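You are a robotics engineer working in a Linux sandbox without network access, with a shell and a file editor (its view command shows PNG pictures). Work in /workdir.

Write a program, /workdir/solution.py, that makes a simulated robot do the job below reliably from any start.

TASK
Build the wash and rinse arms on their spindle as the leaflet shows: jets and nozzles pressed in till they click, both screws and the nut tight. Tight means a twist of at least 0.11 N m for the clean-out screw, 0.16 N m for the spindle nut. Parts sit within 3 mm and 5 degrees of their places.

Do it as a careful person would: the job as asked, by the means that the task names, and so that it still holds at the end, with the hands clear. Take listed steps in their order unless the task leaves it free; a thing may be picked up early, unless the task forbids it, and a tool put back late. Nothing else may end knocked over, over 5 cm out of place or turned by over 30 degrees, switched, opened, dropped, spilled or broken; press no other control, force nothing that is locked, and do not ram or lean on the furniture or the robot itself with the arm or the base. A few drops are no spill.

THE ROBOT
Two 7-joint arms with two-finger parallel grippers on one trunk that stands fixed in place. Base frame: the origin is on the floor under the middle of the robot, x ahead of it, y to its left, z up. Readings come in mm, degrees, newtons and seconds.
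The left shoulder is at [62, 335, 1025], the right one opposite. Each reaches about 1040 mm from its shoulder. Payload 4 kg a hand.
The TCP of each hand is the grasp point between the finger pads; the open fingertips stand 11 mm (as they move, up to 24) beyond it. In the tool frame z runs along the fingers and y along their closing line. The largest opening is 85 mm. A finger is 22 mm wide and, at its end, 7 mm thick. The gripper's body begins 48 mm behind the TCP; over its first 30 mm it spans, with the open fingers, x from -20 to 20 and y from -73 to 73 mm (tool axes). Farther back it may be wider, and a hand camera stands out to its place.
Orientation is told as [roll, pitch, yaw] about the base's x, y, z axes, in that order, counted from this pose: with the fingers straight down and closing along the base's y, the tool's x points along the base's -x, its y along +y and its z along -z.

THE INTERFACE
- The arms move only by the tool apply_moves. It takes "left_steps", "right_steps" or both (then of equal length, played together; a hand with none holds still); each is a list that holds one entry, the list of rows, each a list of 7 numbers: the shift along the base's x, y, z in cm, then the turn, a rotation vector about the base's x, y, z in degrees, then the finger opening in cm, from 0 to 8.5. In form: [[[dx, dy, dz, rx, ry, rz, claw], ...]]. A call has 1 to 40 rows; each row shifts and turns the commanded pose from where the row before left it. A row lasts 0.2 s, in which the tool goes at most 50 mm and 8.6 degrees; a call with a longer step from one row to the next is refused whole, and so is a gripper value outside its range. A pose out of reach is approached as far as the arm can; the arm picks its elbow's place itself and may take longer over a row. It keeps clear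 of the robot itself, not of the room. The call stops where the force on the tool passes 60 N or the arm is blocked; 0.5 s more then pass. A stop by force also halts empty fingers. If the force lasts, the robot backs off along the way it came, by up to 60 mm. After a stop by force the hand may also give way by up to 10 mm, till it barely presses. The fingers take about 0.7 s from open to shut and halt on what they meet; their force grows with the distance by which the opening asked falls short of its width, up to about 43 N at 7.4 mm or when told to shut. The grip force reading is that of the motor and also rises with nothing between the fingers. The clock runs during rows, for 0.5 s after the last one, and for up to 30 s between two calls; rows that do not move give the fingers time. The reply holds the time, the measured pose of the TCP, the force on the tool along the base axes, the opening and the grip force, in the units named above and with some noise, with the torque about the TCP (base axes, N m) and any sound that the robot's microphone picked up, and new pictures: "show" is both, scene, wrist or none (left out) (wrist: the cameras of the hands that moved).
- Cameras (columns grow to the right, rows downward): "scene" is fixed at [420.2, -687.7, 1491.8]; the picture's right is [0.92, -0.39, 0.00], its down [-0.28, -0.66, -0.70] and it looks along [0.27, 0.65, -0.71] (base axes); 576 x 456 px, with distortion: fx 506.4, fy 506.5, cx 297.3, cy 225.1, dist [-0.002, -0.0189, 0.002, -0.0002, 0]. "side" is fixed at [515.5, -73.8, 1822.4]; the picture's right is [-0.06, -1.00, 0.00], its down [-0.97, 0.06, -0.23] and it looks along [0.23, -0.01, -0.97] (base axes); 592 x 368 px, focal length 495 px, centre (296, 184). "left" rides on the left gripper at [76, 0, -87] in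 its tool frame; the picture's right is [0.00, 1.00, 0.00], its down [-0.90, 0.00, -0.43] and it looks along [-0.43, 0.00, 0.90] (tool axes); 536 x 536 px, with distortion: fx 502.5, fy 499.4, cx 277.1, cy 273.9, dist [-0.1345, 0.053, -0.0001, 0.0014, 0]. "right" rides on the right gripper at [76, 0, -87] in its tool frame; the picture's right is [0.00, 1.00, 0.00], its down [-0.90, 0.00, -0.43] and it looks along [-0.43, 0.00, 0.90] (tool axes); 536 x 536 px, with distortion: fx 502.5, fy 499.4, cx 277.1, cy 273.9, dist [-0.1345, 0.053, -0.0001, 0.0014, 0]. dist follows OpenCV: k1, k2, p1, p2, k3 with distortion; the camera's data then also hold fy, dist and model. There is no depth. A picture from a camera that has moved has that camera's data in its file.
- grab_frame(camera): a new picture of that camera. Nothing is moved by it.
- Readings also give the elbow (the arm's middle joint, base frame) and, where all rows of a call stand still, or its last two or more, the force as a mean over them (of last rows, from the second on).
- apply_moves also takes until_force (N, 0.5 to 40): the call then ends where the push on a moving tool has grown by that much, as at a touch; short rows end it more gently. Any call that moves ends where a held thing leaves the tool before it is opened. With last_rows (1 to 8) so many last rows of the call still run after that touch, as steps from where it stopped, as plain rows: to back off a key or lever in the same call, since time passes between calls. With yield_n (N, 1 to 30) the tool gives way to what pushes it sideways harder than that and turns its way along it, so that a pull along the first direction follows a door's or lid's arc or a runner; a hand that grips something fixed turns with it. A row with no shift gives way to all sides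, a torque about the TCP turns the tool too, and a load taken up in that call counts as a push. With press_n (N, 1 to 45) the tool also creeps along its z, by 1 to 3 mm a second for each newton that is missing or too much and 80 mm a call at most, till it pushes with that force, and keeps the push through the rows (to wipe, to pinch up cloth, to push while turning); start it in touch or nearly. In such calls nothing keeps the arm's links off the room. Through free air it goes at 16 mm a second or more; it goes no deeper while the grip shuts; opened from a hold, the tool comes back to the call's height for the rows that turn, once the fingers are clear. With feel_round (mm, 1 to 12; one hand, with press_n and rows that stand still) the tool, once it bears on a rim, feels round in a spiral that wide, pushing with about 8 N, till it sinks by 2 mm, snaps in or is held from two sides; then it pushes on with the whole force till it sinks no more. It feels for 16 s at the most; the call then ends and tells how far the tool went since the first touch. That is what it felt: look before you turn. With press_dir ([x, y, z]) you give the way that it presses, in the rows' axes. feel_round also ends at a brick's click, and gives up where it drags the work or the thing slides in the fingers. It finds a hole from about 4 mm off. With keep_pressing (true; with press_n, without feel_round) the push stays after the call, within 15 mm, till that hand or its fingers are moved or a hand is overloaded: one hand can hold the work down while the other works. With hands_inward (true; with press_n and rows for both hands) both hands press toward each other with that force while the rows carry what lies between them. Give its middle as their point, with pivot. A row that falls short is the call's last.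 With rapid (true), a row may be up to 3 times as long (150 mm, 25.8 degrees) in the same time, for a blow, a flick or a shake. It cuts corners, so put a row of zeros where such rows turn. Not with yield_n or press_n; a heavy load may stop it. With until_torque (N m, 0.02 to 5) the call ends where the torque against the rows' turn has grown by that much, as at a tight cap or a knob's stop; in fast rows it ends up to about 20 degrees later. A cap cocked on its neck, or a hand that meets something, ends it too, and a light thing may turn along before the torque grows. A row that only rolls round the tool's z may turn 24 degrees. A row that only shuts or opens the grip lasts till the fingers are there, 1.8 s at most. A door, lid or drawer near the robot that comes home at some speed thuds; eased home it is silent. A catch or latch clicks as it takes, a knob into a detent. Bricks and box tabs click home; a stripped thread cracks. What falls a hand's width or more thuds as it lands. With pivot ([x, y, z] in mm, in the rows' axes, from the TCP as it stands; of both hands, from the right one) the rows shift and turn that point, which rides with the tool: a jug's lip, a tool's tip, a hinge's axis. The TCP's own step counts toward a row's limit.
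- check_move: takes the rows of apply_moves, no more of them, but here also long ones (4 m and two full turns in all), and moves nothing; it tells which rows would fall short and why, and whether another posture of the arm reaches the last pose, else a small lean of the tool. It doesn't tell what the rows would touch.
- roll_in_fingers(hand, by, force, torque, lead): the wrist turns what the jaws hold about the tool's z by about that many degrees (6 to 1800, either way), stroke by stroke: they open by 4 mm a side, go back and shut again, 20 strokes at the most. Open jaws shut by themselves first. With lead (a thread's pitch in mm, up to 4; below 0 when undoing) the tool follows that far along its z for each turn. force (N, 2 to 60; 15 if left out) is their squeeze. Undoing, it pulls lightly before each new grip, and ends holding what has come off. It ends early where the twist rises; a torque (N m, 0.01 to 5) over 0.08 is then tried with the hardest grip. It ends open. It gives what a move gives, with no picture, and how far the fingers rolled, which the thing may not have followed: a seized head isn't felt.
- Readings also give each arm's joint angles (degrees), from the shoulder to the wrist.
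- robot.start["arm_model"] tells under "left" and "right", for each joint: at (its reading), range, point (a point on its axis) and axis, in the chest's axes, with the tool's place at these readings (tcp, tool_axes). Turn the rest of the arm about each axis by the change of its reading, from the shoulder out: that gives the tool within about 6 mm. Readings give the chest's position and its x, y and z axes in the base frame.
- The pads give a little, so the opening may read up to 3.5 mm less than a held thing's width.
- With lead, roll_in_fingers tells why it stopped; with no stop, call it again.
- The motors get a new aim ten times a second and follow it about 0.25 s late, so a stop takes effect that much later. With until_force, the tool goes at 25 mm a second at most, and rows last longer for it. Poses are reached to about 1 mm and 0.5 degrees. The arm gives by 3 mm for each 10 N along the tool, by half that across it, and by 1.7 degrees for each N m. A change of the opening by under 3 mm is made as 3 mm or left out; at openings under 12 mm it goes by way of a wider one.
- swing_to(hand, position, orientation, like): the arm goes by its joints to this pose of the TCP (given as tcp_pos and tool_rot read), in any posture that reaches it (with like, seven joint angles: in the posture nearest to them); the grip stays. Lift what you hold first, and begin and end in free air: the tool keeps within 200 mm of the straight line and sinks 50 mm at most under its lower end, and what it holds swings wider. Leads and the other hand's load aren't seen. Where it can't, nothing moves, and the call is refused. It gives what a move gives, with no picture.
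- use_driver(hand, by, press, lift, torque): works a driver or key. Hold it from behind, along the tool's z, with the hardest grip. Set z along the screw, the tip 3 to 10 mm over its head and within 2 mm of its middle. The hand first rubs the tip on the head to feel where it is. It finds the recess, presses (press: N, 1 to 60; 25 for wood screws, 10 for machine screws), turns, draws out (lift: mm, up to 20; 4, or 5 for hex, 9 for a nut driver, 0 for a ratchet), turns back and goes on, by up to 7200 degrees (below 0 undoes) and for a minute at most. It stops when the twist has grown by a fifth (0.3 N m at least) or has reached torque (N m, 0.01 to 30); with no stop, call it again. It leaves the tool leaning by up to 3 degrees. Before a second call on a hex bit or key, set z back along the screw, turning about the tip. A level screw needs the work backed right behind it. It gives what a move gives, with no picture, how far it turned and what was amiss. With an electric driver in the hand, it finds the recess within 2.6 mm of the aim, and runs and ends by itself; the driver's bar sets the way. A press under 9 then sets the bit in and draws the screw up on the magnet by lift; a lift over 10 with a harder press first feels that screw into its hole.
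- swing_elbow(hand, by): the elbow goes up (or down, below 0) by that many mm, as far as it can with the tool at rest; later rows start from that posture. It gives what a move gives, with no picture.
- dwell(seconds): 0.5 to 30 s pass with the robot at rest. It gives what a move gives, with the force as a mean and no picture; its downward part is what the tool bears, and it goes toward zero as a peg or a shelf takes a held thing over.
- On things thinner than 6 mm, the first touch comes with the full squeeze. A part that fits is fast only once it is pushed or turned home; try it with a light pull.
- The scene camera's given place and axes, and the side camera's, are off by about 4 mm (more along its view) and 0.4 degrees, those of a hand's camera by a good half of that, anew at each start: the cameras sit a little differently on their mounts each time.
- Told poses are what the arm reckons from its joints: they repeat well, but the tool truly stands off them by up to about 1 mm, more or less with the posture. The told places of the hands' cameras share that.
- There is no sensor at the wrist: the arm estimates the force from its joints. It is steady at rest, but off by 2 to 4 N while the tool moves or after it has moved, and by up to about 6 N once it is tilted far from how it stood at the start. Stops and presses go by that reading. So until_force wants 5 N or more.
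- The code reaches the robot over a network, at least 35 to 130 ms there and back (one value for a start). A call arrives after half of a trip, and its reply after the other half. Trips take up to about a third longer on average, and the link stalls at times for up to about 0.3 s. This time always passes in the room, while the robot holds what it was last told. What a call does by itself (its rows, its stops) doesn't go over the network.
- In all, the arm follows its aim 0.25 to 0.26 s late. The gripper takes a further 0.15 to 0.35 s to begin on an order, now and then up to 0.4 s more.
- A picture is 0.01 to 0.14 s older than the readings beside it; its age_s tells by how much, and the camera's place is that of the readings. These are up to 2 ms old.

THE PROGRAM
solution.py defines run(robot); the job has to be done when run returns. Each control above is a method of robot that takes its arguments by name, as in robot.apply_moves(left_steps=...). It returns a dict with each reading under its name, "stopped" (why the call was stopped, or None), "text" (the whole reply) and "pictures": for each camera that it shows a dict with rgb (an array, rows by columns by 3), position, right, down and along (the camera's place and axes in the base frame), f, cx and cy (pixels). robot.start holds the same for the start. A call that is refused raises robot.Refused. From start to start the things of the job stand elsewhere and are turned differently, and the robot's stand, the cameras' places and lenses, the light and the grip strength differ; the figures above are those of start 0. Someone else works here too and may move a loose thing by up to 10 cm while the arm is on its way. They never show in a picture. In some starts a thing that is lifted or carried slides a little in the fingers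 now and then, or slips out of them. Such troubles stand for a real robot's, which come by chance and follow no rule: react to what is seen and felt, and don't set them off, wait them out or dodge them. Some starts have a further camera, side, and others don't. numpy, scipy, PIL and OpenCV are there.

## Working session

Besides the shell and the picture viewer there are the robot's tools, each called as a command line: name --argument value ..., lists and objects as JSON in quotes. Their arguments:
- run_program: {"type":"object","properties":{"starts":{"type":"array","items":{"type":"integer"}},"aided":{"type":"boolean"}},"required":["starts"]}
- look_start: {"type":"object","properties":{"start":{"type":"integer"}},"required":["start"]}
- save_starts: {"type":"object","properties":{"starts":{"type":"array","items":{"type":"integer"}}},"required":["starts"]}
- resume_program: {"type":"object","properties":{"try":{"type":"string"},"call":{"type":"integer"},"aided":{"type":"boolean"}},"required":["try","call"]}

Start 0 reads:
clock: 0.0
left_tcp_pos: [456.6, 57.6, 1017.9]
left_tool_rot: [0.2, -0.3, -0.3]
left_ft_force: [0.0, 0.0, 0.0]
left_torque: [0.0, 0.0, 0.0]
left_grip_width: 85.0
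left_gripper_force: 0.1
left_joint angles: [22.3, 26.2, -19.4, 79.3, 9.0, 75.8, 138.3]
left_elbow: [233.0, 265.1, 1403.1]
right_tcp_pos: [454.2, -299.3, 1084.8]
right_tool_rot: [-0.1, -0.1, 0.0]
right_ft_force: [0.0, 0.0, 0.0]
right_torque: [0.0, 0.0, 0.0]
right_grip_width: 85.0
right_gripper_force: 0.1
right_joint angles: [-45.0, 31.2, -82.5, 84.9, 31.1, 90.5, 144.0]
right_elbow: [203.0, -488.0, 1388.0]
chest position: [-0.1, 0.1, 1024.7]
chest axes: [[1.0, -0.0002, 0.0], [0.0002, 1.0, 0.0], [0.0, 0.0, 1.0]]
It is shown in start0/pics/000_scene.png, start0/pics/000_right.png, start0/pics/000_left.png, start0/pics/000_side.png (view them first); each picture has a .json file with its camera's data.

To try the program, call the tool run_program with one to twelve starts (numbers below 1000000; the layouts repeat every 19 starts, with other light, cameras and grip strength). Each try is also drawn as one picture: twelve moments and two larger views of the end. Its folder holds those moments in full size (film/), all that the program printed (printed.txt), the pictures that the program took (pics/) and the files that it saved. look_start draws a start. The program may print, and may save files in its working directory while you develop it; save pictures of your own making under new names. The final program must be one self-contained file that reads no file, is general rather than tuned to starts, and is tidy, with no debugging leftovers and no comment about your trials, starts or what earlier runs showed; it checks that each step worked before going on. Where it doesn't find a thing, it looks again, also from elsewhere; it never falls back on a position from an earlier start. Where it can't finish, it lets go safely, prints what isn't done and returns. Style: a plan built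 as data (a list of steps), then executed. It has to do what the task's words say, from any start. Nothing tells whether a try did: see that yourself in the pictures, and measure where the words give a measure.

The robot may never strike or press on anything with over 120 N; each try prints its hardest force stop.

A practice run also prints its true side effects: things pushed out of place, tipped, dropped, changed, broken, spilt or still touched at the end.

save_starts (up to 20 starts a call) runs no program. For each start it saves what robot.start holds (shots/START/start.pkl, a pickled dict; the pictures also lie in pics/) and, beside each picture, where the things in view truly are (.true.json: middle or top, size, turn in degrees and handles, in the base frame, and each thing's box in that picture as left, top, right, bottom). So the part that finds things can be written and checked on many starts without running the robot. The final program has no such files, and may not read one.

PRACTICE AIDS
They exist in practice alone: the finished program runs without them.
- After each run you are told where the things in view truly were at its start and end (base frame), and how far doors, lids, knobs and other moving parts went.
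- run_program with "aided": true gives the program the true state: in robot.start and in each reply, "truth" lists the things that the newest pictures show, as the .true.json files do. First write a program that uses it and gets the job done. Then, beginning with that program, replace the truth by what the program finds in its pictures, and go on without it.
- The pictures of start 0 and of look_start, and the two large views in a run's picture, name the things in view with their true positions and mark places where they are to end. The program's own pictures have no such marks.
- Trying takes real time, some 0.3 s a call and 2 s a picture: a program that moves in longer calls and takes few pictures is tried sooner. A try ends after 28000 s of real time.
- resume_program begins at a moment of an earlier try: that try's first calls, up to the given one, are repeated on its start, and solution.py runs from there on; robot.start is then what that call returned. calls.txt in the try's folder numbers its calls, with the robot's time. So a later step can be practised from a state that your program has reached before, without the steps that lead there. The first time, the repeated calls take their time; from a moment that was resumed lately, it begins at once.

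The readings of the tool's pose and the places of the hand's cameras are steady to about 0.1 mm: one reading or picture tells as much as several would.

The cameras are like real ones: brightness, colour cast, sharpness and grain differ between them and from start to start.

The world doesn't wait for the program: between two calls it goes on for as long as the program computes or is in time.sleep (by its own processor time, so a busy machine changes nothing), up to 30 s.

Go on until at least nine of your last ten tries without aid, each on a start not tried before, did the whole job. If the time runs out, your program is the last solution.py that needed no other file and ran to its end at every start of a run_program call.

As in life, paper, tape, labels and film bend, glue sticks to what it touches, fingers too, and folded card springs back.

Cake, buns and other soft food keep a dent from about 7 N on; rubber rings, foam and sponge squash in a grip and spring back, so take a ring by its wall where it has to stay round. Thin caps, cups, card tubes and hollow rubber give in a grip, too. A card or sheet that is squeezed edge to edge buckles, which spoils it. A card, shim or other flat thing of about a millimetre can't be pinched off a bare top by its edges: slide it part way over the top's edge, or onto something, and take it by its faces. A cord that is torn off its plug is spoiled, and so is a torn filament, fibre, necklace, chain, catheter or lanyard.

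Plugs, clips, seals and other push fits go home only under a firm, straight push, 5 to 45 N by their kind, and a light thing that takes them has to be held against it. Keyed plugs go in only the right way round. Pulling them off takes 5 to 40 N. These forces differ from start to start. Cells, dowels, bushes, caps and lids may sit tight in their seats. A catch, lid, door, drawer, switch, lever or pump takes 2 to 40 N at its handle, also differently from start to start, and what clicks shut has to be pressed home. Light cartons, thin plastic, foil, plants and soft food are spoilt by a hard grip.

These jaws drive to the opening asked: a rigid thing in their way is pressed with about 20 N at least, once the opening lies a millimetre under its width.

```bash
cd /workdir; ls -laR . | head -60; cat start0/pics/*.json; nproc; free -g; python3 -V
```

```text
.:
total 16
drwxr-xr-x  4 agent agent 4096 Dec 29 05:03 .
drwxr-xr-x 22 root  root  4096 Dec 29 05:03 ..
drwxr-xr-x  2 agent agent 4096 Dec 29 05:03 pics
drwxr-xr-x  3 agent agent 4096 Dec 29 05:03 start0

./pics:
total 8
drwxr-xr-x 2 agent agent 4096 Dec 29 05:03 .
drwxr-xr-x 4 agent agent 4096 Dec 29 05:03 ..

./start0:
total 12
drwxr-xr-x 3 agent agent 4096 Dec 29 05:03 .
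drwxr-xr-x 4 agent agent 4096 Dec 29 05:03 ..
drwxr-xr-x 2 agent agent 4096 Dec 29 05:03 pics

./start0/pics:
total 1476
drwxr-xr-x 2 agent agent   4096 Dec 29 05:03 .
drwxr-xr-x 3 agent agent   4096 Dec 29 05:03 ..
-rw-r--r-- 1 agent agent    270 Jan  1  1970 000_left.json
-rw-r--r-- 1 agent agent 380585 Jan  1  1970 000_left.png
-rw-r--r-- 1 agent agent    273 Jan  1  1970 000_right.json
-rw-r--r-- 1 agent agent 371481 Jan  1  1970 000_right.png
-rw-r--r-- 1 agent agent    275 Jan  1  1970 000_scene.json
-rw-r--r-- 1 agent agent 417706 Jan  1  1970 000_scene.png
-rw-r--r-- 1 agent agent    197 Jan  1  1970 000_side.json
-rw-r--r-- 1 agent agent 313204 Jan  1  1970 000_side.png
{"position": [380.3, 57.2, 1104.1], "right": [0.0048, 1.0, 0.0026], "down": [0.9005, -0.0054, 0.4349], "along": [0.4349, 0.0003, -0.9004], "f": 502.5, "cx": 277.1, "cy": 273.9, "fy": 499.4, "dist": [-0.1345, 0.053, -0.0001, 0.0014, 0], "model": "radial", "age_s": 0.113}{"position": [378.0, -298.5, 1172.0], "right": [0.0001, 1.0, -0.0029], "down": [0.9016, 0.0011, 0.4327], "along": [0.4327, -0.0026, -0.9016], "f": 502.5, "cx": 277.1, "cy": 273.9, "fy": 499.4, "dist": [-0.1345, 0.053, -0.0001, 0.0014, 0], "model": "radial", "age_s": 0.096}{"position": [420.2, -687.7, 1491.8], "right": [0.9216, -0.3881, 0.0], "down": [-0.2765, -0.6564, -0.7019], "along": [0.2724, 0.6469, -0.7123], "f": 506.4, "cx": 297.3, "cy": 225.1, "fy": 506.5, "dist": [-0.002, -0.0189, 0.002, -0.0002, 0], "model": "radial", "age_s": 0.107}{"position": [515.5, -73.8, 1822.4], "right": [-0.0572, -0.9984, 0.0], "down": [-0.9726, 0.0557, -0.2257], "along": [0.2254, -0.0129, -0.9742], "f": 494.9, "cx": 296.0, "cy": 184.0, "age_s": 0.109}2
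               total        used        free      shared  buff/cache   available
Mem:               3           0           3           0           0           3
Swap:              0           0           0
Python 3.13.15
```

View /workdir/start0/pics/000_scene.png

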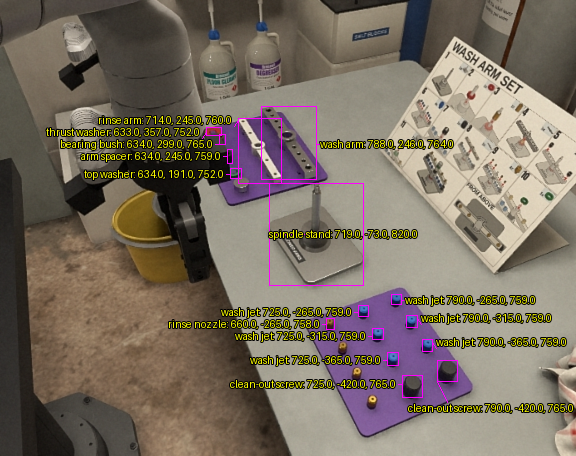

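View /workdir/start0/pics/000_right.png

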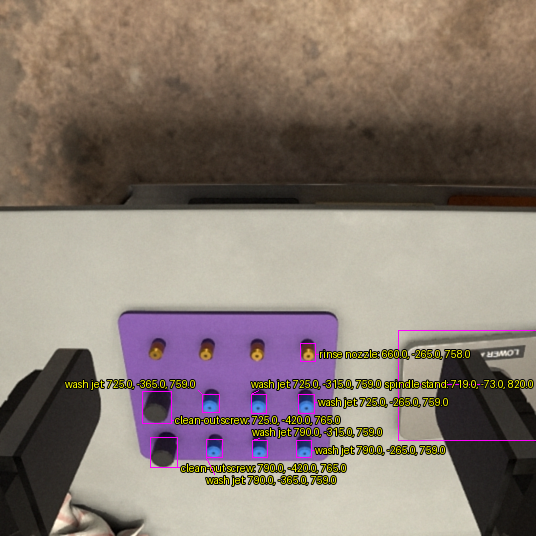

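View /workdir/start0/pics/000_left.png

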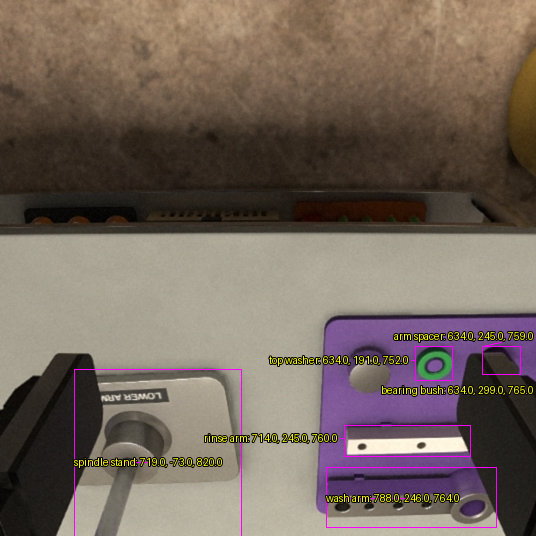

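View /workdir/start0/pics/000_side.png

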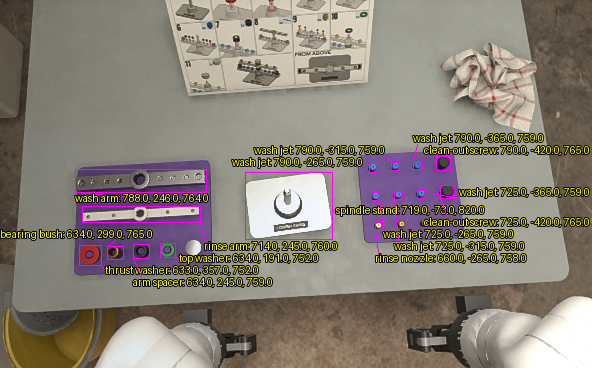

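save_starts --starts '[0,1,2,3,4,5,6,7,8,9,10,11,12,13,14,15,16,17,18]'

```text
shots/0: start.pkl, pics/000_scene.true.json, pics/000_right.true.json, pics/000_left.true.json, pics/000_side.true.json
shots/1: start.pkl, pics/000_scene.true.json, pics/000_right.true.json, pics/000_left.true.json, pics/000_side.true.json
shots/2: start.pkl, pics/000_scene.true.json, pics/000_right.true.json, pics/000_left.true.json, pics/000_side.true.json
shots/3: start.pkl, pics/000_scene.true.json, pics/000_right.true.json, pics/000_left.true.json, pics/000_side.true.json
shots/4: start.pkl, pics/000_scene.true.json, pics/000_right.true.json, pics/000_left.true.json, pics/000_side.true.json
shots/5: start.pkl, pics/000_scene.true.json, pics/000_right.true.json, pics/000_left.true.json, pics/000_side.true.json
shots/6: start.pkl, pics/000_scene.true.json, pics/000_right.true.json, pics/000_left.true.json, pics/000_side.true.json
shots/7: start.pkl, pics/000_scene.true.json, pics/000_right.true.json, pics/000_left.true.json, pics/000_side.true.json
shots/8: start.pkl, pics/000_scene.true.json, pics/000_right.true.json, pics/000_left.true.json, pics/000_side.true.json
shots/9: start.pkl, pics/000_scene.true.json, pics/000_right.true.json, pics/000_left.true.json, pics/000_side.true.json
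shots/10: start.pkl, pics/000_scene.true.json, pics/000_right.true.json, pics/000_left.true.json, pics/000_side.true.json
shots/11: start.pkl, pics/000_scene.true.json, pics/000_right.true.json, pics/000_left.true.json, pics/000_side.true.json
shots/12: start.pkl, pics/000_scene.true.json, pics/000_right.true.json, pics/000_left.true.json, pics/000_side.true.json
shots/13: start.pkl, pics/000_scene.true.json, pics/000_right.true.json, pics/000_left.true.json, pics/000_side.true.json
shots/14: start.pkl, pics/000_scene.true.json, pics/000_right.true.json, pics/000_left.true.json, pics/000_side.true.json
shots/15: start.pkl, pics/000_scene.true.json, pics/000_right.true.json, pics/000_left.true.json, pics/000_side.true.json
shots/16: start.pkl, pics/000_scene.true.json, pics/000_right.true.json, pics/000_left.true.json, pics/000_side.true.json
shots/17: start.pkl, pics/000_scene.true.json, pics/000_right.true.json, pics/000_left.true.json, pics/000_side.true.json
shots/18: start.pkl, pics/000_scene.true.json, pics/000_right.true.json, pics/000_left.true.json, pics/000_side.true.json
```

```bash
cd /workdir; ls -R shots/0 shots/1; cat shots/0/pics/000_side.true.json; python3 -c "
import pickle
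s=pickle.load(open('shots/0/start.pkl','rb'))
for k,v in s.items():
    if k=='pictures':
        for c,p in v.items(): print(c,{a:(b if a!='rgb' else b.shape) for a,b in p.items()})
    else: print(k,v)
"
```

```text
shots/0:
pics
start.pkl

shots/0/pics:
000_left.json
000_left.png
000_left.true.json
000_right.json
000_right.png
000_right.true.json
000_scene.json
000_scene.png
000_scene.true.json
000_side.json
000_side.png
000_side.true.json

shots/1:
pics
start.pkl

shots/1/pics:
000_left.json
000_left.png
000_left.true.json
000_right.json
000_right.png
000_right.true.json
000_scene.json
000_scene.png
000_scene.true.json
000_side.json
000_side.png
000_side.true.json
{"time_s": 0.0, "things": [{"name": "spindle stand", "centre": [719.0, -73.0, 820.0], "size": [180.0, 130.0, 160.0], "yaw": -85.0, "tilt": 0, "foot_top_z": [740.0, 900.0], "box": [245, 172, 332, 239]}, {"name": "thrust washer", "centre": [633.0, 357.0, 752.0], "size": [42.0, 42.0, 9.0], "yaw": -90.0, "tilt": 0, "foot_top_z": [748.0, 757.0], "box": [79, 245, 101, 265]}, {"name": "bearing bush", "centre": [634.0, 299.0, 765.0], "size": [24.0, 24.0, 34.0], "yaw": -90.0, "tilt": 0, "foot_top_z": [748.0, 782.0], "box": [107, 246, 123, 259]}, {"name": "wash arm", "centre": [788.0, 246.0, 764.0], "size": [280.0, 44.0, 33.0], "yaw": -90.0, "tilt": 0, "foot_top_z": [748.0, 781.0], "box": [75, 169, 206, 192]}, {"name": "arm spacer", "centre": [634.0, 245.0, 759.0], "size": [28.0, 28.0, 22.0], "yaw": -90.0, "tilt": 0, "foot_top_z": [748.0, 770.0], "box": [133, 244, 149, 258]}, {"name": "rinse arm", "centre": [714.0, 245.0, 760.0], "size": [250.0, 32.0, 24.0], "yaw": -90.0, "tilt": 0, "foot_top_z": [748.0, 772.0], "box": [82, 206, 200, 222]}, {"name": "top washer", "centre": [634.0, 191.0, 752.0], "size": [30.0, 30.0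, 8.0], "yaw": -90.0, "tilt": 0, "foot_top_z": [748.0, 756.0], "box": [160, 243, 175, 257]}, {"name": "clean-out screw", "centre": [790.0, -420.0, 765.0], "size": [26.0, 26.0, 33.0], "yaw": -90.0, "tilt": 0, "foot_top_z": [748.0, 781.0], "box": [436, 156, 450, 170]}, {"name": "clean-out screw", "centre": [725.0, -420.0, 765.0], "size": [26.0, 26.0, 33.0], "yaw": -90.0, "tilt": 0, "foot_top_z": [748.0, 781.0], "box": [440, 185, 454, 198]}, {"name": "wash jet", "centre": [790.0, -265.0, 759.0], "size": [16.0, 16.0, 21.0], "yaw": -90.0, "tilt": 0, "foot_top_z": [748.0, 769.0], "box": [369, 163, 377, 172]}, {"name": "wash jet", "centre": [790.0, -315.0, 759.0], "size": [16.0, 16.0, 21.0], "yaw": -90.0, "tilt": 0, "foot_top_z": [748.0, 769.0], "box": [391, 162, 399, 170]}, {"name": "wash jet", "centre": [790.0, -365.0, 759.0], "size": [16.0, 16.0, 21.0], "yaw": -90.0, "tilt": 0, "foot_top_z": [748.0, 769.0], "box": [413, 161, 422, 169]}, {"name": "wash jet", "centre": [725.0, -265.0, 759.0], "size": [16.0, 16.0, 21.0], "yaw": -90.0, "tilt": 0, "foot_top_z": [748.0, 769.0], "box": [371, 192, 379, 200]}, {"name": "wash jet", "centre": [725.0, -315.0, 759.0], "size": [16.0, 16.0, 21.0], "yaw": -90.0, "tilt": 0, "foot_top_z": [748.0, 769.0], "box": [394, 191, 402, 199]}, {"name": "wash jet", "centre": [725.0, -365.0, 759.0], "size": [16.0, 16.0, 21.0], "yaw": -90.0, "tilt": 0, "foot_top_z": [748.0, 769.0], "box": [417, 190, 425, 198]}, {"name": "rinse nozzle", "centre": [660.0, -265.0, 758.0], "size": [14.0, 14.0, 20.0], "yaw": -90.0, "tilt": 0, "foot_top_z": [748.0, 768.0], "box": [375, 222, 382, 229]}]}stopped None
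text clock: 0.0
left_tcp_pos: [456.6, 57.6, 1017.9]
left_tool_rot: [0.2, -0.3, -0.3]
left_ft_force: [0.0, 0.0, 0.0]
left_torque: [0.0, 0.0, 0.0]
left_grip_width: 85.0
left_gripper_force: 0.1
left_joint angles: [22.3, 26.2, -19.4, 79.3, 9.0, 75.8, 138.3]
left_elbow: [233.0, 265.1, 1403.1]
right_tcp_pos: [454.2, -299.3, 1084.8]
right_tool_rot: [-0.1, -0.1, 0.0]
right_ft_force: [0.0, 0.0, 0.0]
right_torque: [0.0, 0.0, 0.0]
right_grip_width: 85.0
right_gripper_force: 0.1
right_joint angles: [-45.0, 31.2, -82.5, 84.9, 31.1, 90.5, 144.0]
right_elbow: [203.0, -488.0, 1388.0]
chest position: [-0.1, 0.1, 1024.7]
chest axes: [[1.0, -0.0002, 0.0], [0.0002, 1.0, 0.0], [0.0, 0.0, 1.0]]
clock 0.0
left_tcp_pos [456.6, 57.6, 1017.9]
left_tool_rot [0.2, -0.3, -0.3]
left_ft_force [0.0, 0.0, 0.0]
left_torque [0.0, 0.0, 0.0]
left_grip_width 85.0
left_gripper_force 0.1
left_joint angles [22.3, 26.2, -19.4, 79.3, 9.0, 75.8, 138.3]
left_elbow [233.0, 265.1, 1403.1]
right_tcp_pos [454.2, -299.3, 1084.8]
right_tool_rot [-0.1, -0.1, 0.0]
right_ft_force [0.0, 0.0, 0.0]
right_torque [0.0, 0.0, 0.0]
right_grip_width 85.0
right_gripper_force 0.1
right_joint angles [-45.0, 31.2, -82.5, 84.9, 31.1, 90.5, 144.0]
right_elbow [203.0, -488.0, 1388.0]
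chest position [-0.1, 0.1, 1024.7]
chest axes [[1.0, -0.0002, 0.0], [0.0002, 1.0, 0.0], [0.0, 0.0, 1.0]]
scene {'position': array([ 420.2, -687.7, 1491.8]), 'right': array([ 0.9216, -0.3881,  0.    ]), 'down': array([-0.2765, -0.6564, -0.7019]), 'along': array([ 0.2724,  0.6469, -0.7123]), 'f': 506.4, 'cx': 297.3, 'cy': 225.1, 'fy': 506.5, 'dist': array([-0.002 , -0.0189,  0.002 , -0.0002,  0.    ]), 'model': 'radial', 'age_s': 0.107, 'rgb': (456, 576, 3)}
right {'position': array([ 378. , -298.5, 1172. ]), 'right': array([ 1.0e-04,  1.0e+00, -2.9e-03]), 'down': array([0.9016, 0.0011, 0.4327]), 'along': array([ 0.4327, -0.0026, -0.9016]), 'f': 502.5, 'cx': 277.1, 'cy': 273.9, 'fy': 499.4, 'dist': array([-1.345e-01,  5.300e-02, -1.000e-04,  1.400e-03,  0.000e+00]), 'model': 'radial', 'age_s': 0.096, 'rgb': (536, 536, 3)}
left {'position': array([ 380.3,   57.2, 1104.1]), 'right': array([0.0048, 1.    , 0.0026]), 'down': array([ 0.9005, -0.0054,  0.4349]), 'along': array([ 4.349e-01,  3.000e-04, -9.004e-01]), 'f': 502.5, 'cx': 277.1, 'cy': 273.9, 'fy': 499.4, 'dist': array([-1.345e-01,  5.300e-02, -1.000e-04,  1.400e-03,  0.000e+00]), 'model': 'radial', 'age_s': 0.113, 'rgb': (536, 536, 3)}
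side {'position': array([ 515.5,  -73.8, 1822.4]), 'right': array([-0.0572, -0.9984,  0.    ]), 'down': array([-0.9726,  0.0557, -0.2257]), 'along': array([ 0.2254, -0.0129, -0.9742]), 'f': 494.9, 'cx': 296.0, 'cy': 184.0, 'age_s': 0.109, 'rgb': (368, 592, 3)}
arm_model {'left': {'at': [22.27, 26.23, -19.39, 79.33, 9.04, 75.85, 138.29], 'range': [[-175.0, 175.0], [-126.0, 126.0], [-175.0, 175.0], [2.0, 145.0], [-175.0, 175.0], [-117.0, 117.0], [-175.0, 175.0]], 'point': [[60.0, 330.0, -128.4], [62.0, 335.0, 0.0], [150.5, 305.6, 188.7], [232.5, 265.5, 378.4], [378.9, 125.6, 328.5], [455.2, 56.8, 302.7], [455.8, 57.3, 135.3]], 'axis': [[0.0, 0.0, -1.0], [0.379, 0.9254, 0.0], [0.409, -0.1675, 0.897], [0.6332, 0.76, -0.1468], [0.7215, -0.6481, -0.2436], [0.6693, 0.7429, 0.0058], [0.0046, 0.0036, -1.0]], 'slides': [False, False, False, False, False, False, False], 'tcp': [456.5, 57.8, -6.8], 'tool_axes': [[-1.0, 0.0054, -0.0045], [0.0054, 1.0, 0.0037], [0.0046, 0.0036, -1.0]]}, 'right': {'at': [-44.99, 31.21, -82.54, 84.87, 31.06, 90.5, 143.99], 'range': [[-175.0, 175.0], [-126.0, 126.0], [-175.0, 175.0], [2.0, 145.0], [-175.0, 175.0], [-117.0, 117.0], [-175.0, 175.0]], 'point': [[60.0, -330.0, -128.4], [56.2, -333.8, 0.0], [128.8, -415.4, 179.9], [202.6, -488.0, 363.1], [368.1, -361.2, 368.4], [453.7, -298.8, 369.4], [453.9, -298.9, 202.0]], 'axis': [[0.0, 0.0, 1.0], [0.707, 0.7072, 0.0], [-0.3664, 0.3663, -0.8553], [-0.508, 0.6914, 0.5138], [-0.8092, -0.5875, -0.0095], [-0.5875, 0.8092, -0.0025], [-0.0022, 0.0015, 1.0]], 'slides': [False, False, False, False, False, False, False], 'tcp': [454.2, -299.1, 59.9], 'tool_axes': [[-1.0, 0.0005, -0.0022], [0.0005, 1.0, -0.0015], [0.0022, -0.0015, -1.0]]}}
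```

```bash
cd /workdir; cat > summ.py <<'E'
import json,glob,pickle,numpy as np
for s in range(19):
    st=pickle.load(open(f'shots/{s}/start.pkl','rb'))
    th={}
    for f in glob.glob(f'shots/{s}/pics/*.true.json'):
        for t in json.load(open(f))['things']:
            th[(t['name'],tuple(t['centre']))]=t
    print('==',s,list(st['pictures']), st['left_tcp_pos'],st['right_tcp_pos'],st['chest position'], st['pictures']['scene']['position'])
    for k in sorted(th):
        t=th[k]; print('   ',t['name'],t['centre'],t['size'],t['yaw'],t['foot_top_z'], {a:b for a,b in t.items() if a not in ('name','centre','size','yaw','tilt','foot_top_z','box')})
E
python3 summ.py | head -120; python3 summ.py | grep -E "==|stand|wash arm|nozzle"
```

```text
== 0 ['scene', 'right', 'left', 'side'] [456.6, 57.6, 1017.9] [454.2, -299.3, 1084.8] [-0.1, 0.1, 1024.7] [ 420.2 -687.7 1491.8]
    arm spacer [634.0, 245.0, 759.0] [28.0, 28.0, 22.0] -90.0 [748.0, 770.0] {}
    bearing bush [634.0, 299.0, 765.0] [24.0, 24.0, 34.0] -90.0 [748.0, 782.0] {}
    clean-out screw [725.0, -420.0, 765.0] [26.0, 26.0, 33.0] -90.0 [748.0, 781.0] {}
    clean-out screw [790.0, -420.0, 765.0] [26.0, 26.0, 33.0] -90.0 [748.0, 781.0] {}
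    rinse arm [714.0, 245.0, 760.0] [250.0, 32.0, 24.0] -90.0 [748.0, 772.0] {}
    rinse nozzle [660.0, -265.0, 758.0] [14.0, 14.0, 20.0] -90.0 [748.0, 768.0] {}
    spindle stand [719.0, -73.0, 820.0] [180.0, 130.0, 160.0] -85.0 [740.0, 900.0] {}
    thrust washer [633.0, 357.0, 752.0] [42.0, 42.0, 9.0] -90.0 [748.0, 757.0] {}
    top washer [634.0, 191.0, 752.0] [30.0, 30.0, 8.0] -90.0 [748.0, 756.0] {}
    wash arm [788.0, 246.0, 764.0] [280.0, 44.0, 33.0] -90.0 [748.0, 781.0] {}
    wash jet [725.0, -365.0, 759.0] [16.0, 16.0, 21.0] -90.0 [748.0, 769.0] {}
    wash jet [725.0, -315.0, 759.0] [16.0, 16.0, 21.0] -90.0 [748.0, 769.0] {}
    wash jet [725.0, -265.0, 759.0] [16.0, 16.0, 21.0] -90.0 [748.0, 769.0] {}
    wash jet [790.0, -365.0, 759.0] [16.0, 16.0, 21.0] -90.0 [748.0, 769.0] {}
    wash jet [790.0, -315.0, 759.0] [16.0, 16.0, 21.0] -90.0 [748.0, 769.0] {}
    wash jet [790.0, -265.0, 759.0] [16.0, 16.0, 21.0] -90.0 [748.0, 769.0] {}
== 1 ['scene', 'right', 'left', 'side'] [373.2, 48.2, 1029.6] [464.2, -283.1, 1072.4] [-0.1, 0.1, 1024.8] [ 468.3 -107.8 1818. ]
    arm spacer [631.0, 213.0, 759.0] [28.0, 28.0, 22.0] -81.0 [748.0, 770.0] {}
    bearing bush [622.0, 267.0, 765.0] [24.0, 24.0, 34.0] -81.0 [748.0, 782.0] {}
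    clean-out screw [725.0, -420.0, 765.0] [26.0, 26.0, 33.0] -90.0 [748.0, 781.0] {}
    clean-out screw [790.0, -420.0, 765.0] [26.0, 26.0, 33.0] -90.0 [748.0, 781.0] {}
    rinse arm [710.0, 226.0, 760.0] [250.0, 32.0, 24.0] -81.0 [748.0, 772.0] {}
    rinse nozzle [660.0, -265.0, 758.0] [14.0, 14.0, 20.0] -90.0 [748.0, 768.0] {}
    spindle stand [752.0, -86.0, 820.0] [180.0, 130.0, 160.0] -55.0 [740.0, 900.0] {}
    thrust washer [613.0, 324.0, 752.0] [42.0, 42.0, 9.0] -81.0 [748.0, 757.0] {}
    top washer [639.0, 160.0, 752.0] [30.0, 30.0, 8.0] -81.0 [748.0, 756.0] {}
    wash arm [783.0, 237.0, 764.0] [280.0, 44.0, 33.0] -81.0 [748.0, 781.0] {}
    wash jet [725.0, -365.0, 759.0] [16.0, 16.0, 21.0] -90.0 [748.0, 769.0] {}
    wash jet [725.0, -315.0, 759.0] [16.0, 16.0, 21.0] -90.0 [748.0, 769.0] {}
    wash jet [725.0, -265.0, 759.0] [16.0, 16.0, 21.0] -90.0 [748.0, 769.0] {}
    wash jet [790.0, -365.0, 759.0] [16.0, 16.0, 21.0] -90.0 [748.0, 769.0] {}
    wash jet [790.0, -315.0, 759.0] [16.0, 16.0, 21.0] -90.0 [748.0, 769.0] {}
    wash jet [790.0, -265.0, 759.0] [16.0, 16.0, 21.0] -90.0 [748.0, 769.0] {}
== 2 ['scene', 'right', 'left', 'side'] [446.5, 110.1, 1088.8] [494.3, -385.5, 993.6] [0.1, -0.2, 1024.9] [ 477.3 -129.2 1783.2]
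    arm spacer [649.0, 232.0, 759.0] [28.0, 28.0, 22.0] -92.0 [748.0, 770.0] {}
    bearing bush [651.0, 286.0, 765.0] [24.0, 24.0, 34.0] -92.0 [748.0, 782.0] {}
    clean-out screw [725.0, -420.0, 765.0] [26.0, 26.0, 33.0] -90.0 [748.0, 781.0] {}
    clean-out screw [790.0, -420.0, 765.0] [26.0, 26.0, 33.0] -90.0 [748.0, 781.0] {}
    rinse arm [729.0, 229.0, 760.0] [250.0, 32.0, 24.0] -92.0 [748.0, 772.0] {}
    rinse nozzle [660.0, -265.0, 758.0] [14.0, 14.0, 20.0] -90.0 [748.0, 768.0] {}
    spindle stand [712.0, -83.0, 820.0] [180.0, 130.0, 160.0] -56.0 [740.0, 900.0] {}
    thrust washer [653.0, 344.0, 752.0] [42.0, 42.0, 9.0] -92.0 [748.0, 757.0] {}
    top washer [647.0, 178.0, 752.0] [30.0, 30.0, 8.0] -92.0 [748.0, 756.0] {}
    wash arm [803.0, 226.0, 764.0] [280.0, 44.0, 33.0] -92.0 [748.0, 781.0] {}
    wash jet [725.0, -365.0, 759.0] [16.0, 16.0, 21.0] -90.0 [748.0, 769.0] {}
    wash jet [725.0, -315.0, 759.0] [16.0, 16.0, 21.0] -90.0 [748.0, 769.0] {}
    wash jet [725.0, -265.0, 759.0] [16.0, 16.0, 21.0] -90.0 [748.0, 769.0] {}
    wash jet [790.0, -365.0, 759.0] [16.0, 16.0, 21.0] -90.0 [748.0, 769.0] {}
    wash jet [790.0, -315.0, 759.0] [16.0, 16.0, 21.0] -90.0 [748.0, 769.0] {}
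    wash jet [790.0, -265.0, 759.0] [16.0, 16.0, 21.0] -90.0 [748.0, 769.0] {}
== 3 ['scene', 'right', 'left', 'side'] [528.2, 126.5, 1020.9] [492.5, -319.2, 1043.9] [0.1, -0.0, 1025.1] [ 486.2   94.2 1783. ]
    arm spacer [657.0, 233.0, 759.0] [28.0, 28.0, 22.0] -90.0 [748.0, 770.0] {}
    bearing bush [657.0, 287.0, 765.0] [24.0, 24.0, 34.0] -90.0 [748.0, 782.0] {}
    clean-out screw [725.0, -420.0, 765.0] [26.0, 26.0, 33.0] -90.0 [748.0, 781.0] {}
    clean-out screw [790.0, -420.0, 765.0] [26.0, 26.0, 33.0] -90.0 [748.0, 781.0] {}
    rinse arm [737.0, 233.0, 760.0] [250.0, 32.0, 24.0] -90.0 [748.0, 772.0] {}
    rinse nozzle [660.0, -265.0, 758.0] [14.0, 14.0, 20.0] -90.0 [748.0, 768.0] {}
    spindle stand [729.0, -85.0, 820.0] [180.0, 130.0, 160.0] -83.0 [740.0, 900.0] {}
    thrust washer [658.0, 345.0, 752.0] [42.0, 42.0, 9.0] -90.0 [748.0, 757.0] {}
    top washer [657.0, 179.0, 752.0] [30.0, 30.0, 8.0] -90.0 [748.0, 756.0] {}
    wash arm [811.0, 232.0, 764.0] [280.0, 44.0, 33.0] -90.0 [748.0, 781.0] {}
    wash jet [725.0, -365.0, 759.0] [16.0, 16.0, 21.0] -90.0 [748.0, 769.0] {}
    wash jet [725.0, -315.0, 759.0] [16.0, 16.0, 21.0] -90.0 [748.0, 769.0] {}
    wash jet [725.0, -265.0, 759.0] [16.0, 16.0, 21.0] -90.0 [748.0, 769.0] {}
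    wash jet [790.0, -365.0, 759.0] [16.0, 16.0, 21.0] -90.0 [748.0, 769.0] {}
    wash jet [790.0, -315.0, 759.0] [16.0, 16.0, 21.0] -90.0 [748.0, 769.0] {}
    wash jet [790.0, -265.0, 759.0] [16.0, 16.0, 21.0] -90.0 [748.0, 769.0] {}
== 4 ['scene', 'right', 'left', 'side'] [453.4, 75.3, 1094.4] [539.9, -413.2, 1017.7] [0.0, -0.2, 1024.9] [  118.6 -1046.1  1345.6]
    arm spacer [656.0, 247.0, 759.0] [28.0, 28.0, 22.0] -79.0 [748.0, 770.0] {}
    bearing bush [646.0, 300.0, 765.0] [24.0, 24.0, 34.0] -79.0 [748.0, 782.0] {}
    clean-out screw [725.0, -420.0, 765.0] [26.0, 26.0, 33.0] -90.0 [748.0, 781.0] {}
    clean-out screw [790.0, -420.0, 765.0] [26.0, 26.0, 33.0] -90.0 [748.0, 781.0] {}
    rinse arm [735.0, 262.0, 760.0] [250.0, 32.0, 24.0] -79.0 [748.0, 772.0] {}
    rinse nozzle [660.0, -265.0, 758.0] [14.0, 14.0, 20.0] -90.0 [748.0, 768.0] {}
    spindle stand [709.0, -49.0, 820.0] [180.0, 130.0, 160.0] -106.0 [740.0, 900.0] {}
    thrust washer [635.0, 357.0, 752.0] [42.0, 42.0, 9.0] -79.0 [748.0, 757.0] {}
    top washer [666.0, 194.0, 752.0] [30.0, 30.0, 8.0] -79.0 [748.0, 756.0] {}
    wash arm [807.0, 276.0, 764.0] [280.0, 44.0, 33.0] -79.0 [748.0, 781.0] {}
    wash jet [725.0, -365.0, 759.0] [16.0, 16.0, 21.0] -90.0 [748.0, 769.0] {}
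    wash jet [725.0, -315.0, 759.0] [16.0, 16.0, 21.0] -90.0 [748.0, 769.0] {}
    wash jet [725.0, -265.0, 759.0] [16.0, 16.0, 21.0] -90.0 [748.0, 769.0] {}
    wash jet [790.0, -365.0, 759.0] [16.0, 16.0, 21.0] -90.0 [748.0, 769.0] {}
    wash jet [790.0, -315.0, 759.0] [16.0, 16.0, 21.0] -90.0 [748.0, 769.0] {}
    wash jet [790.0, -265.0, 759.0] [16.0, 16.0, 21.0] -90.0 [748.0, 769.0] {}
== 5 ['scene', 'right', 'left', 'side'] [373.0, 48.0, 1038.3] [417.9, -347.9, 1069.3] [-0.1, 0.1, 1024.8] [  154.5 -1141.4  1111.1]
    arm spacer [665.0, 225.0, 759.0] [28.0, 28.0, 22.0] -96.0 [748.0, 770.0] {}
    bearing bush [670.0, 279.0, 765.0] [24.0, 24.0, 34.0] -96.0 [748.0, 782.0] {}
    clean-out screw [725.0, -420.0, 765.0] [26.0, 26.0, 33.0] -90.0 [748.0, 781.0] {}
    clean-out screw [790.0, -420.0, 765.0] [26.0, 26.0, 33.0] -90.0 [748.0, 781.0] {}
    rinse arm [745.0, 217.0, 760.0] [250.0, 32.0, 24.0] -96.0 [748.0, 772.0] {}
    rinse nozzle [660.0, -265.0, 758.0] [14.0, 14.0, 20.0] -90.0 [748.0, 768.0] {}
    spindle stand [727.0, -63.0, 820.0] [180.0, 130.0, 160.0] -77.0 [740.0, 900.0] {}
    thrust washer [676.0, 336.0, 752.0] [42.0, 42.0, 9.0] -96.0 [748.0, 757.0] {}
    top washer [659.0, 171.0, 752.0] [30.0, 30.0, 8.0] -96.0 [748.0, 756.0] {}
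    wash arm [818.0, 209.0, 764.0] [280.0, 44.0, 33.0] -96.0 [748.0, 781.0] {}
    wash jet [725.0, -365.0, 759.0] [16.0, 16.0, 21.0] -90.0 [748.0, 769.0] {}
    wash jet [725.0, -315.0, 759.0] [16.0, 16.0, 21.0] -90.0 [748.0, 769.0] {}
    wash jet [725.0, -265.0, 759.0] [16.0, 16.0, 21.0] -90.0 [748.0, 769.0] {}
    wash jet [790.0, -365.0, 759.0] [16.0, 16.0, 21.0] -90.0 [748.0, 769.0] {}
    wash jet [790.0, -315.0, 759.0] [16.0, 16.0, 21.0] -90.0 [748.0, 769.0] {}
    wash jet [790.0, -265.0, 759.0] [16.0, 16.0, 21.0] -90.0 [748.0, 769.0] {}
== 6 ['scene', 'right', 'left', 'side'] [529.7, 123.9, 1019.6] [441.7, -316.8, 1091.7] [-0.1, 0.0, 1024.9] [ 220.2 -699.3 1236.8]
    arm spacer [665.0, 262.0, 759.0] [28.0, 28.0, 22.0] -83.0 [748.0, 770.0] {}
    bearing bush [658.0, 315.0, 765.0] [24.0, 24.0, 34.0] -83.0 [748.0, 782.0] {}
    clean-out screw [725.0, -420.0, 765.0] [26.0, 26.0, 33.0] -90.0 [748.0, 781.0] {}
    clean-out screw [790.0, -420.0, 765.0] [26.0, 26.0, 33.0] -90.0 [748.0, 781.0] {}
    rinse arm [744.0, 271.0, 760.0] [250.0, 32.0, 24.0] -83.0 [748.0, 772.0] {}
    rinse nozzle [660.0, -265.0, 758.0] [14.0, 14.0, 20.0] -90.0 [748.0, 768.0] {}
    spindle stand [707.0, -62.0, 820.0] [180.0, 130.0, 160.0] -64.0 [740.0, 900.0] {}
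    thrust washer [651.0, 373.0, 752.0] [42.0, 42.0, 9.0] -83.0 [748.0, 757.0] {}
    top washer [671.0, 208.0, 752.0] [30.0, 30.0, 8.0] -83.0 [748.0, 756.0] {}
    wash arm [818.0, 281.0, 764.0] [280.0, 44.0, 33.0] -83.0 [748.0, 781.0] {}
    wash jet [725.0, -365.0, 759.0] [16.0, 16.0, 21.0] -90.0 [748.0, 769.0] {}
    wash jet [725.0, -315.0, 759.0] [16.0, 16.0, 21.0] -90.0 [748.0, 769.0] {}
    wash jet [725.0, -265.0, 759.0] [16.0, 16.0, 21.0] -90.0 [748.0, 769.0] {}
    wash jet [790.0, -365.0, 759.0] [16.0, 16.0, 21.0] -90.0 [748.0, 769.0] {}
    wash jet [790.0, -315.0, 759.0] [16.0, 16.0, 21.0] -90.0 [748.0, 769.0] {}
    wash jet [790.0, -265.0, 759.0] [16.0, 16.0, 21.0] -90.0 [748.0, 769.0] {}
== 7 ['scene', 'right', 'left', 'side'] [532.7, 107.5, 1020.0] [482.0, -382.4, 992.5] [0.1, 0.0, 1024.8] [ 333.  -876.9 1784.2]
== 0 ['scene', 'right', 'left', 'side'] [456.6, 57.6, 1017.9] [454.2, -299.3, 1084.8] [-0.1, 0.1, 1024.7] [ 420.2 -687.7 1491.8]
    rinse nozzle [660.0, -265.0, 758.0] [14.0, 14.0, 20.0] -90.0 [748.0, 768.0] {}
    spindle stand [719.0, -73.0, 820.0] [180.0, 130.0, 160.0] -85.0 [740.0, 900.0] {}
    wash arm [788.0, 246.0, 764.0] [280.0, 44.0, 33.0] -90.0 [748.0, 781.0] {}
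== 1 ['scene', 'right', 'left', 'side'] [373.2, 48.2, 1029.6] [464.2, -283.1, 1072.4] [-0.1, 0.1, 1024.8] [ 468.3 -107.8 1818. ]
    rinse nozzle [660.0, -265.0, 758.0] [14.0, 14.0, 20.0] -90.0 [748.0, 768.0] {}
    spindle stand [752.0, -86.0, 820.0] [180.0, 130.0, 160.0] -55.0 [740.0, 900.0] {}
    wash arm [783.0, 237.0, 764.0] [280.0, 44.0, 33.0] -81.0 [748.0, 781.0] {}
== 2 ['scene', 'right', 'left', 'side'] [446.5, 110.1, 1088.8] [494.3, -385.5, 993.6] [0.1, -0.2, 1024.9] [ 477.3 -129.2 1783.2]
    rinse nozzle [660.0, -265.0, 758.0] [14.0, 14.0, 20.0] -90.0 [748.0, 768.0] {}
    spindle stand [712.0, -83.0, 820.0] [180.0, 130.0, 160.0] -56.0 [740.0, 900.0] {}
    wash arm [803.0, 226.0, 764.0] [280.0, 44.0, 33.0] -92.0 [748.0, 781.0] {}
== 3 ['scene', 'right', 'left', 'side'] [528.2, 126.5, 1020.9] [492.5, -319.2, 1043.9] [0.1, -0.0, 1025.1] [ 486.2   94.2 1783. ]
    rinse nozzle [660.0, -265.0, 758.0] [14.0, 14.0, 20.0] -90.0 [748.0, 768.0] {}
    spindle stand [729.0, -85.0, 820.0] [180.0, 130.0, 160.0] -83.0 [740.0, 900.0] {}
    wash arm [811.0, 232.0, 764.0] [280.0, 44.0, 33.0] -90.0 [748.0, 781.0] {}
== 4 ['scene', 'right', 'left', 'side'] [453.4, 75.3, 1094.4] [539.9, -413.2, 1017.7] [0.0, -0.2, 1024.9] [  118.6 -1046.1  1345.6]
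    rinse nozzle [660.0, -265.0, 758.0] [14.0, 14.0, 20.0] -90.0 [748.0, 768.0] {}
    spindle stand [709.0, -49.0, 820.0] [180.0, 130.0, 160.0] -106.0 [740.0, 900.0] {}
    wash arm [807.0, 276.0, 764.0] [280.0, 44.0, 33.0] -79.0 [748.0, 781.0] {}
== 5 ['scene', 'right', 'left', 'side'] [373.0, 48.0, 1038.3] [417.9, -347.9, 1069.3] [-0.1, 0.1, 1024.8] [  154.5 -1141.4  1111.1]
    rinse nozzle [660.0, -265.0, 758.0] [14.0, 14.0, 20.0] -90.0 [748.0, 768.0] {}
    spindle stand [727.0, -63.0, 820.0] [180.0, 130.0, 160.0] -77.0 [740.0, 900.0] {}
    wash arm [818.0, 209.0, 764.0] [280.0, 44.0, 33.0] -96.0 [748.0, 781.0] {}
== 6 ['scene', 'right', 'left', 'side'] [529.7, 123.9, 1019.6] [441.7, -316.8, 1091.7] [-0.1, 0.0, 1024.9] [ 220.2 -699.3 1236.8]
    rinse nozzle [660.0, -265.0, 758.0] [14.0, 14.0, 20.0] -90.0 [748.0, 768.0] {}
    spindle stand [707.0, -62.0, 820.0] [180.0, 130.0, 160.0] -64.0 [740.0, 900.0] {}
    wash arm [818.0, 281.0, 764.0] [280.0, 44.0, 33.0] -83.0 [748.0, 781.0] {}
== 7 ['scene', 'right', 'left', 'side'] [532.7, 107.5, 1020.0] [482.0, -382.4, 992.5] [0.1, 0.0, 1024.8] [ 333.  -876.9 1784.2]
    rinse nozzle [660.0, -265.0, 758.0] [14.0, 14.0, 20.0] -90.0 [748.0, 768.0] {}
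    spindle stand [724.0, -69.0, 820.0] [180.0, 130.0, 160.0] -81.0 [740.0, 900.0] {}
    wash arm [778.0, 243.0, 764.0] [280.0, 44.0, 33.0] -102.0 [748.0, 781.0] {}
== 8 ['scene', 'right', 'left', 'side'] [451.7, 84.4, 1036.3] [488.6, -410.5, 994.0] [-0.1, 0.0, 1024.9] [ 609.9 -680.  1624. ]
    rinse nozzle [660.0, -265.0, 758.0] [14.0, 14.0, 20.0] -90.0 [748.0, 768.0] {}
    spindle stand [735.0, -54.0, 820.0] [180.0, 130.0, 160.0] -77.0 [740.0, 900.0] {}
    wash arm [788.0, 225.0, 764.0] [280.0, 44.0, 33.0] -94.0 [748.0, 781.0] {}
== 9 ['scene', 'right', 'left', 'side'] [526.9, 133.1, 997.9] [488.3, -349.6, 1083.4] [-0.1, -0.0, 1024.8] [ 491.5 -226.2 1783.4]
    rinse nozzle [660.0, -265.0, 758.0] [14.0, 14.0, 20.0] -90.0 [748.0, 768.0] {}
    spindle stand [769.0, -76.0, 820.0] [180.0, 130.0, 160.0] -104.0 [740.0, 900.0] {}
    wash arm [778.0, 274.0, 764.0] [280.0, 44.0, 33.0] -73.0 [748.0, 781.0] {}
== 10 ['scene', 'right', 'left', 'side'] [541.2, 46.2, 1086.6] [523.4, -410.4, 1016.4] [0.0, 0.0, 1024.6] [ 639.8 -855.5 1374.1]
    rinse nozzle [660.0, -265.0, 758.0] [14.0, 14.0, 20.0] -90.0 [748.0, 768.0] {}
    spindle stand [717.0, -100.0, 820.0] [180.0, 130.0, 160.0] -79.0 [740.0, 900.0] {}
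    wash arm [810.0, 212.0, 764.0] [280.0, 44.0, 33.0] -113.0 [748.0, 781.0] {}
== 11 ['scene', 'right', 'left', 'side'] [458.0, 42.6, 993.2] [456.3, -295.2, 1054.7] [-0.2, 0.2, 1024.7] [ 673.7 -772.8 1524.6]
    rinse nozzle [660.0, -265.0, 758.0] [14.0, 14.0, 20.0] -90.0 [748.0, 768.0] {}
    spindle stand [742.0, -119.0, 820.0] [180.0, 130.0, 160.0] -85.0 [740.0, 900.0] {}
    wash arm [779.0, 269.0, 764.0] [280.0, 44.0, 33.0] -73.0 [748.0, 781.0] {}
== 12 ['scene', 'right', 'left', 'side'] [538.7, 66.0, 1077.4] [457.8, -292.3, 1022.6] [-0.0, 0.0, 1024.8] [  85.7 -625.2 1124. ]
    rinse nozzle [660.0, -265.0, 758.0] [14.0, 14.0, 20.0] -90.0 [748.0, 768.0] {}
    spindle stand [715.0, -54.0, 820.0] [180.0, 130.0, 160.0] -117.0 [740.0, 900.0] {}
    wash arm [820.0, 240.0, 764.0] [280.0, 44.0, 33.0] -86.0 [748.0, 781.0] {}
== 13 ['scene', 'right', 'left', 'side'] [529.6, 121.6, 1013.3] [457.7, -292.9, 1074.5] [-0.1, -0.1, 1024.9] [ 519.6 -706.6 1497.8]
    rinse nozzle [660.0, -265.0, 758.0] [14.0, 14.0, 20.0] -90.0 [748.0, 768.0] {}
    spindle stand [748.0, -90.0, 820.0] [180.0, 130.0, 160.0] -81.0 [740.0, 900.0] {}
    wash arm [775.0, 257.0, 764.0] [280.0, 44.0, 33.0] -88.0 [748.0, 781.0] {}
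== 14 ['scene', 'right', 'left', 'side'] [446.9, 108.3, 1058.7] [495.5, -299.1, 1013.7] [0.0, 0.1, 1024.9] [ 670.7 -772.  1553.4]
    rinse nozzle [665.0, -266.0, 758.0] [14.0, 14.0, 20.0] -93.0 [748.0, 768.0] {}
    spindle stand [734.0, -98.0, 820.0] [180.0, 130.0, 160.0] -74.0 [740.0, 900.0] {}
    wash arm [814.0, 242.0, 764.0] [280.0, 44.0, 33.0] -105.0 [748.0, 781.0] {}
== 15 ['scene', 'right', 'left', 'side'] [530.9, 117.1, 993.2] [479.4, -394.5, 1061.5] [-0.0, -0.1, 1024.8] [ 214.5 -747.  1215.1]
    rinse nozzle [660.0, -265.0, 758.0] [14.0, 14.0, 20.0] -90.0 [748.0, 768.0] {}
    spindle stand [765.0, -54.0, 820.0] [180.0, 130.0, 160.0] -99.0 [740.0, 900.0] {}
    wash arm [779.0, 262.0, 764.0] [280.0, 44.0, 33.0] -88.0 [748.0, 781.0] {}
== 16 ['scene', 'right', 'left', 'side'] [528.7, 125.1, 1006.1] [495.9, -406.0, 1095.2] [0.1, -0.1, 1024.8] [ 643.1 -783.2 1529.8]
    rinse nozzle [660.0, -265.0, 758.0] [14.0, 14.0, 20.0] -90.0 [748.0, 768.0] {}
    spindle stand [733.0, -50.0, 820.0] [180.0, 130.0, 160.0] -109.0 [740.0, 900.0] {}
    wash arm [788.0, 277.0, 764.0] [280.0, 44.0, 33.0] -86.0 [748.0, 781.0] {}
== 17 ['scene', 'right', 'left', 'side'] [374.5, 31.7, 1030.4] [492.8, -388.2, 1054.6] [-0.0, -0.0, 1024.8] [ 530.9 -712.2 1542.7]
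    rinse nozzle [660.0, -265.0, 758.0] [14.0, 14.0, 20.0] -90.0 [748.0, 768.0] {}
    spindle stand [749.0, -112.0, 820.0] [180.0, 130.0, 160.0] -81.0 [740.0, 900.0] {}
    wash arm [798.0, 232.0, 764.0] [280.0, 44.0, 33.0] -108.0 [748.0, 781.0] {}
== 18 ['scene', 'right', 'left', 'side'] [455.6, 60.5, 1021.7] [477.3, -406.5, 1070.3] [-0.2, 0.1, 1024.8] [   58.3 -1087.6  1153.1]
    rinse nozzle [660.0, -265.0, 758.0] [14.0, 14.0, 20.0] -90.0 [748.0, 768.0] {}
    spindle stand [714.0, -90.0, 820.0] [180.0, 130.0, 160.0] -82.0 [740.0, 900.0] {}
    wash arm [835.0, 225.0, 764.0] [280.0, 44.0, 33.0] -117.0 [748.0, 781.0] {}Traceback (most recent call last):
  File "/workdir/summ.py", line 10, in <module>
    t=th[k]; print('   ',t['name'],t['centre'],t['size'],t['yaw'],t['foot_top_z'], {a:b for a,b in t.items() if a not in ('name','centre','size','yaw','tilt','foot_top_z','box')})
             ~~~~~^^^^^^^^^^^^^^^^^^^^^^^^^^^^^^^^^^^^^^^^^^^^^^^^^^^^^^^^^^^^^^^^^^^^^^^^^^^^^^^^^^^^^^^^^^^^^^^^^^^^^^^^^^^^^^^^^^^^^^^^^^^^^^^^^^^^^^^^^^^^^^^^^^^^^^^^^^^^^^^^^
BrokenPipeError: [Errno 32] Broken pipe
```

```bash
cd /workdir; cat > mont.py <<'E'
import sys,cv2,numpy as np
def mont(files,out,cols,w=None):
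    ims=[cv2.imread(f) for f in files]
    ims=[i for i in ims if i is not None]
    if w: ims=[cv2.resize(i,(w,int(i.shape[0]*w/i.shape[1])),interpolation=cv2.INTER_AREA if w<i.shape[1] else cv2.INTER_CUBIC) for i in ims]
    H=max(i.shape[0] for i in ims);W=max(i.shape[1] for i in ims)
    rows=(len(ims)+cols-1)//cols
    M=np.zeros((rows*H,cols*W,3),np.uint8)
    for k,i in enumerate(ims): M[k//cols*H:k//cols*H+i.shape[0],k%cols*W:k%cols*W+i.shape[1]]=i
    cv2.imwrite(out,M)
if __name__=='__main__':
    mont(sys.argv[4:],sys.argv[1],int(sys.argv[2]),int(sys.argv[3]) or None)
E
mkdir -p v; python3 mont.py v/m1.png 3 0 shots/{0,1,2,3,4,5,6,7,8}/pics/000_scene.png;  python3 mont.py v/m2.png 3 0 shots/{9,10,11,12,13,14,15,16,17,18}/pics/000_scene.png
```

```text
(no output)
```

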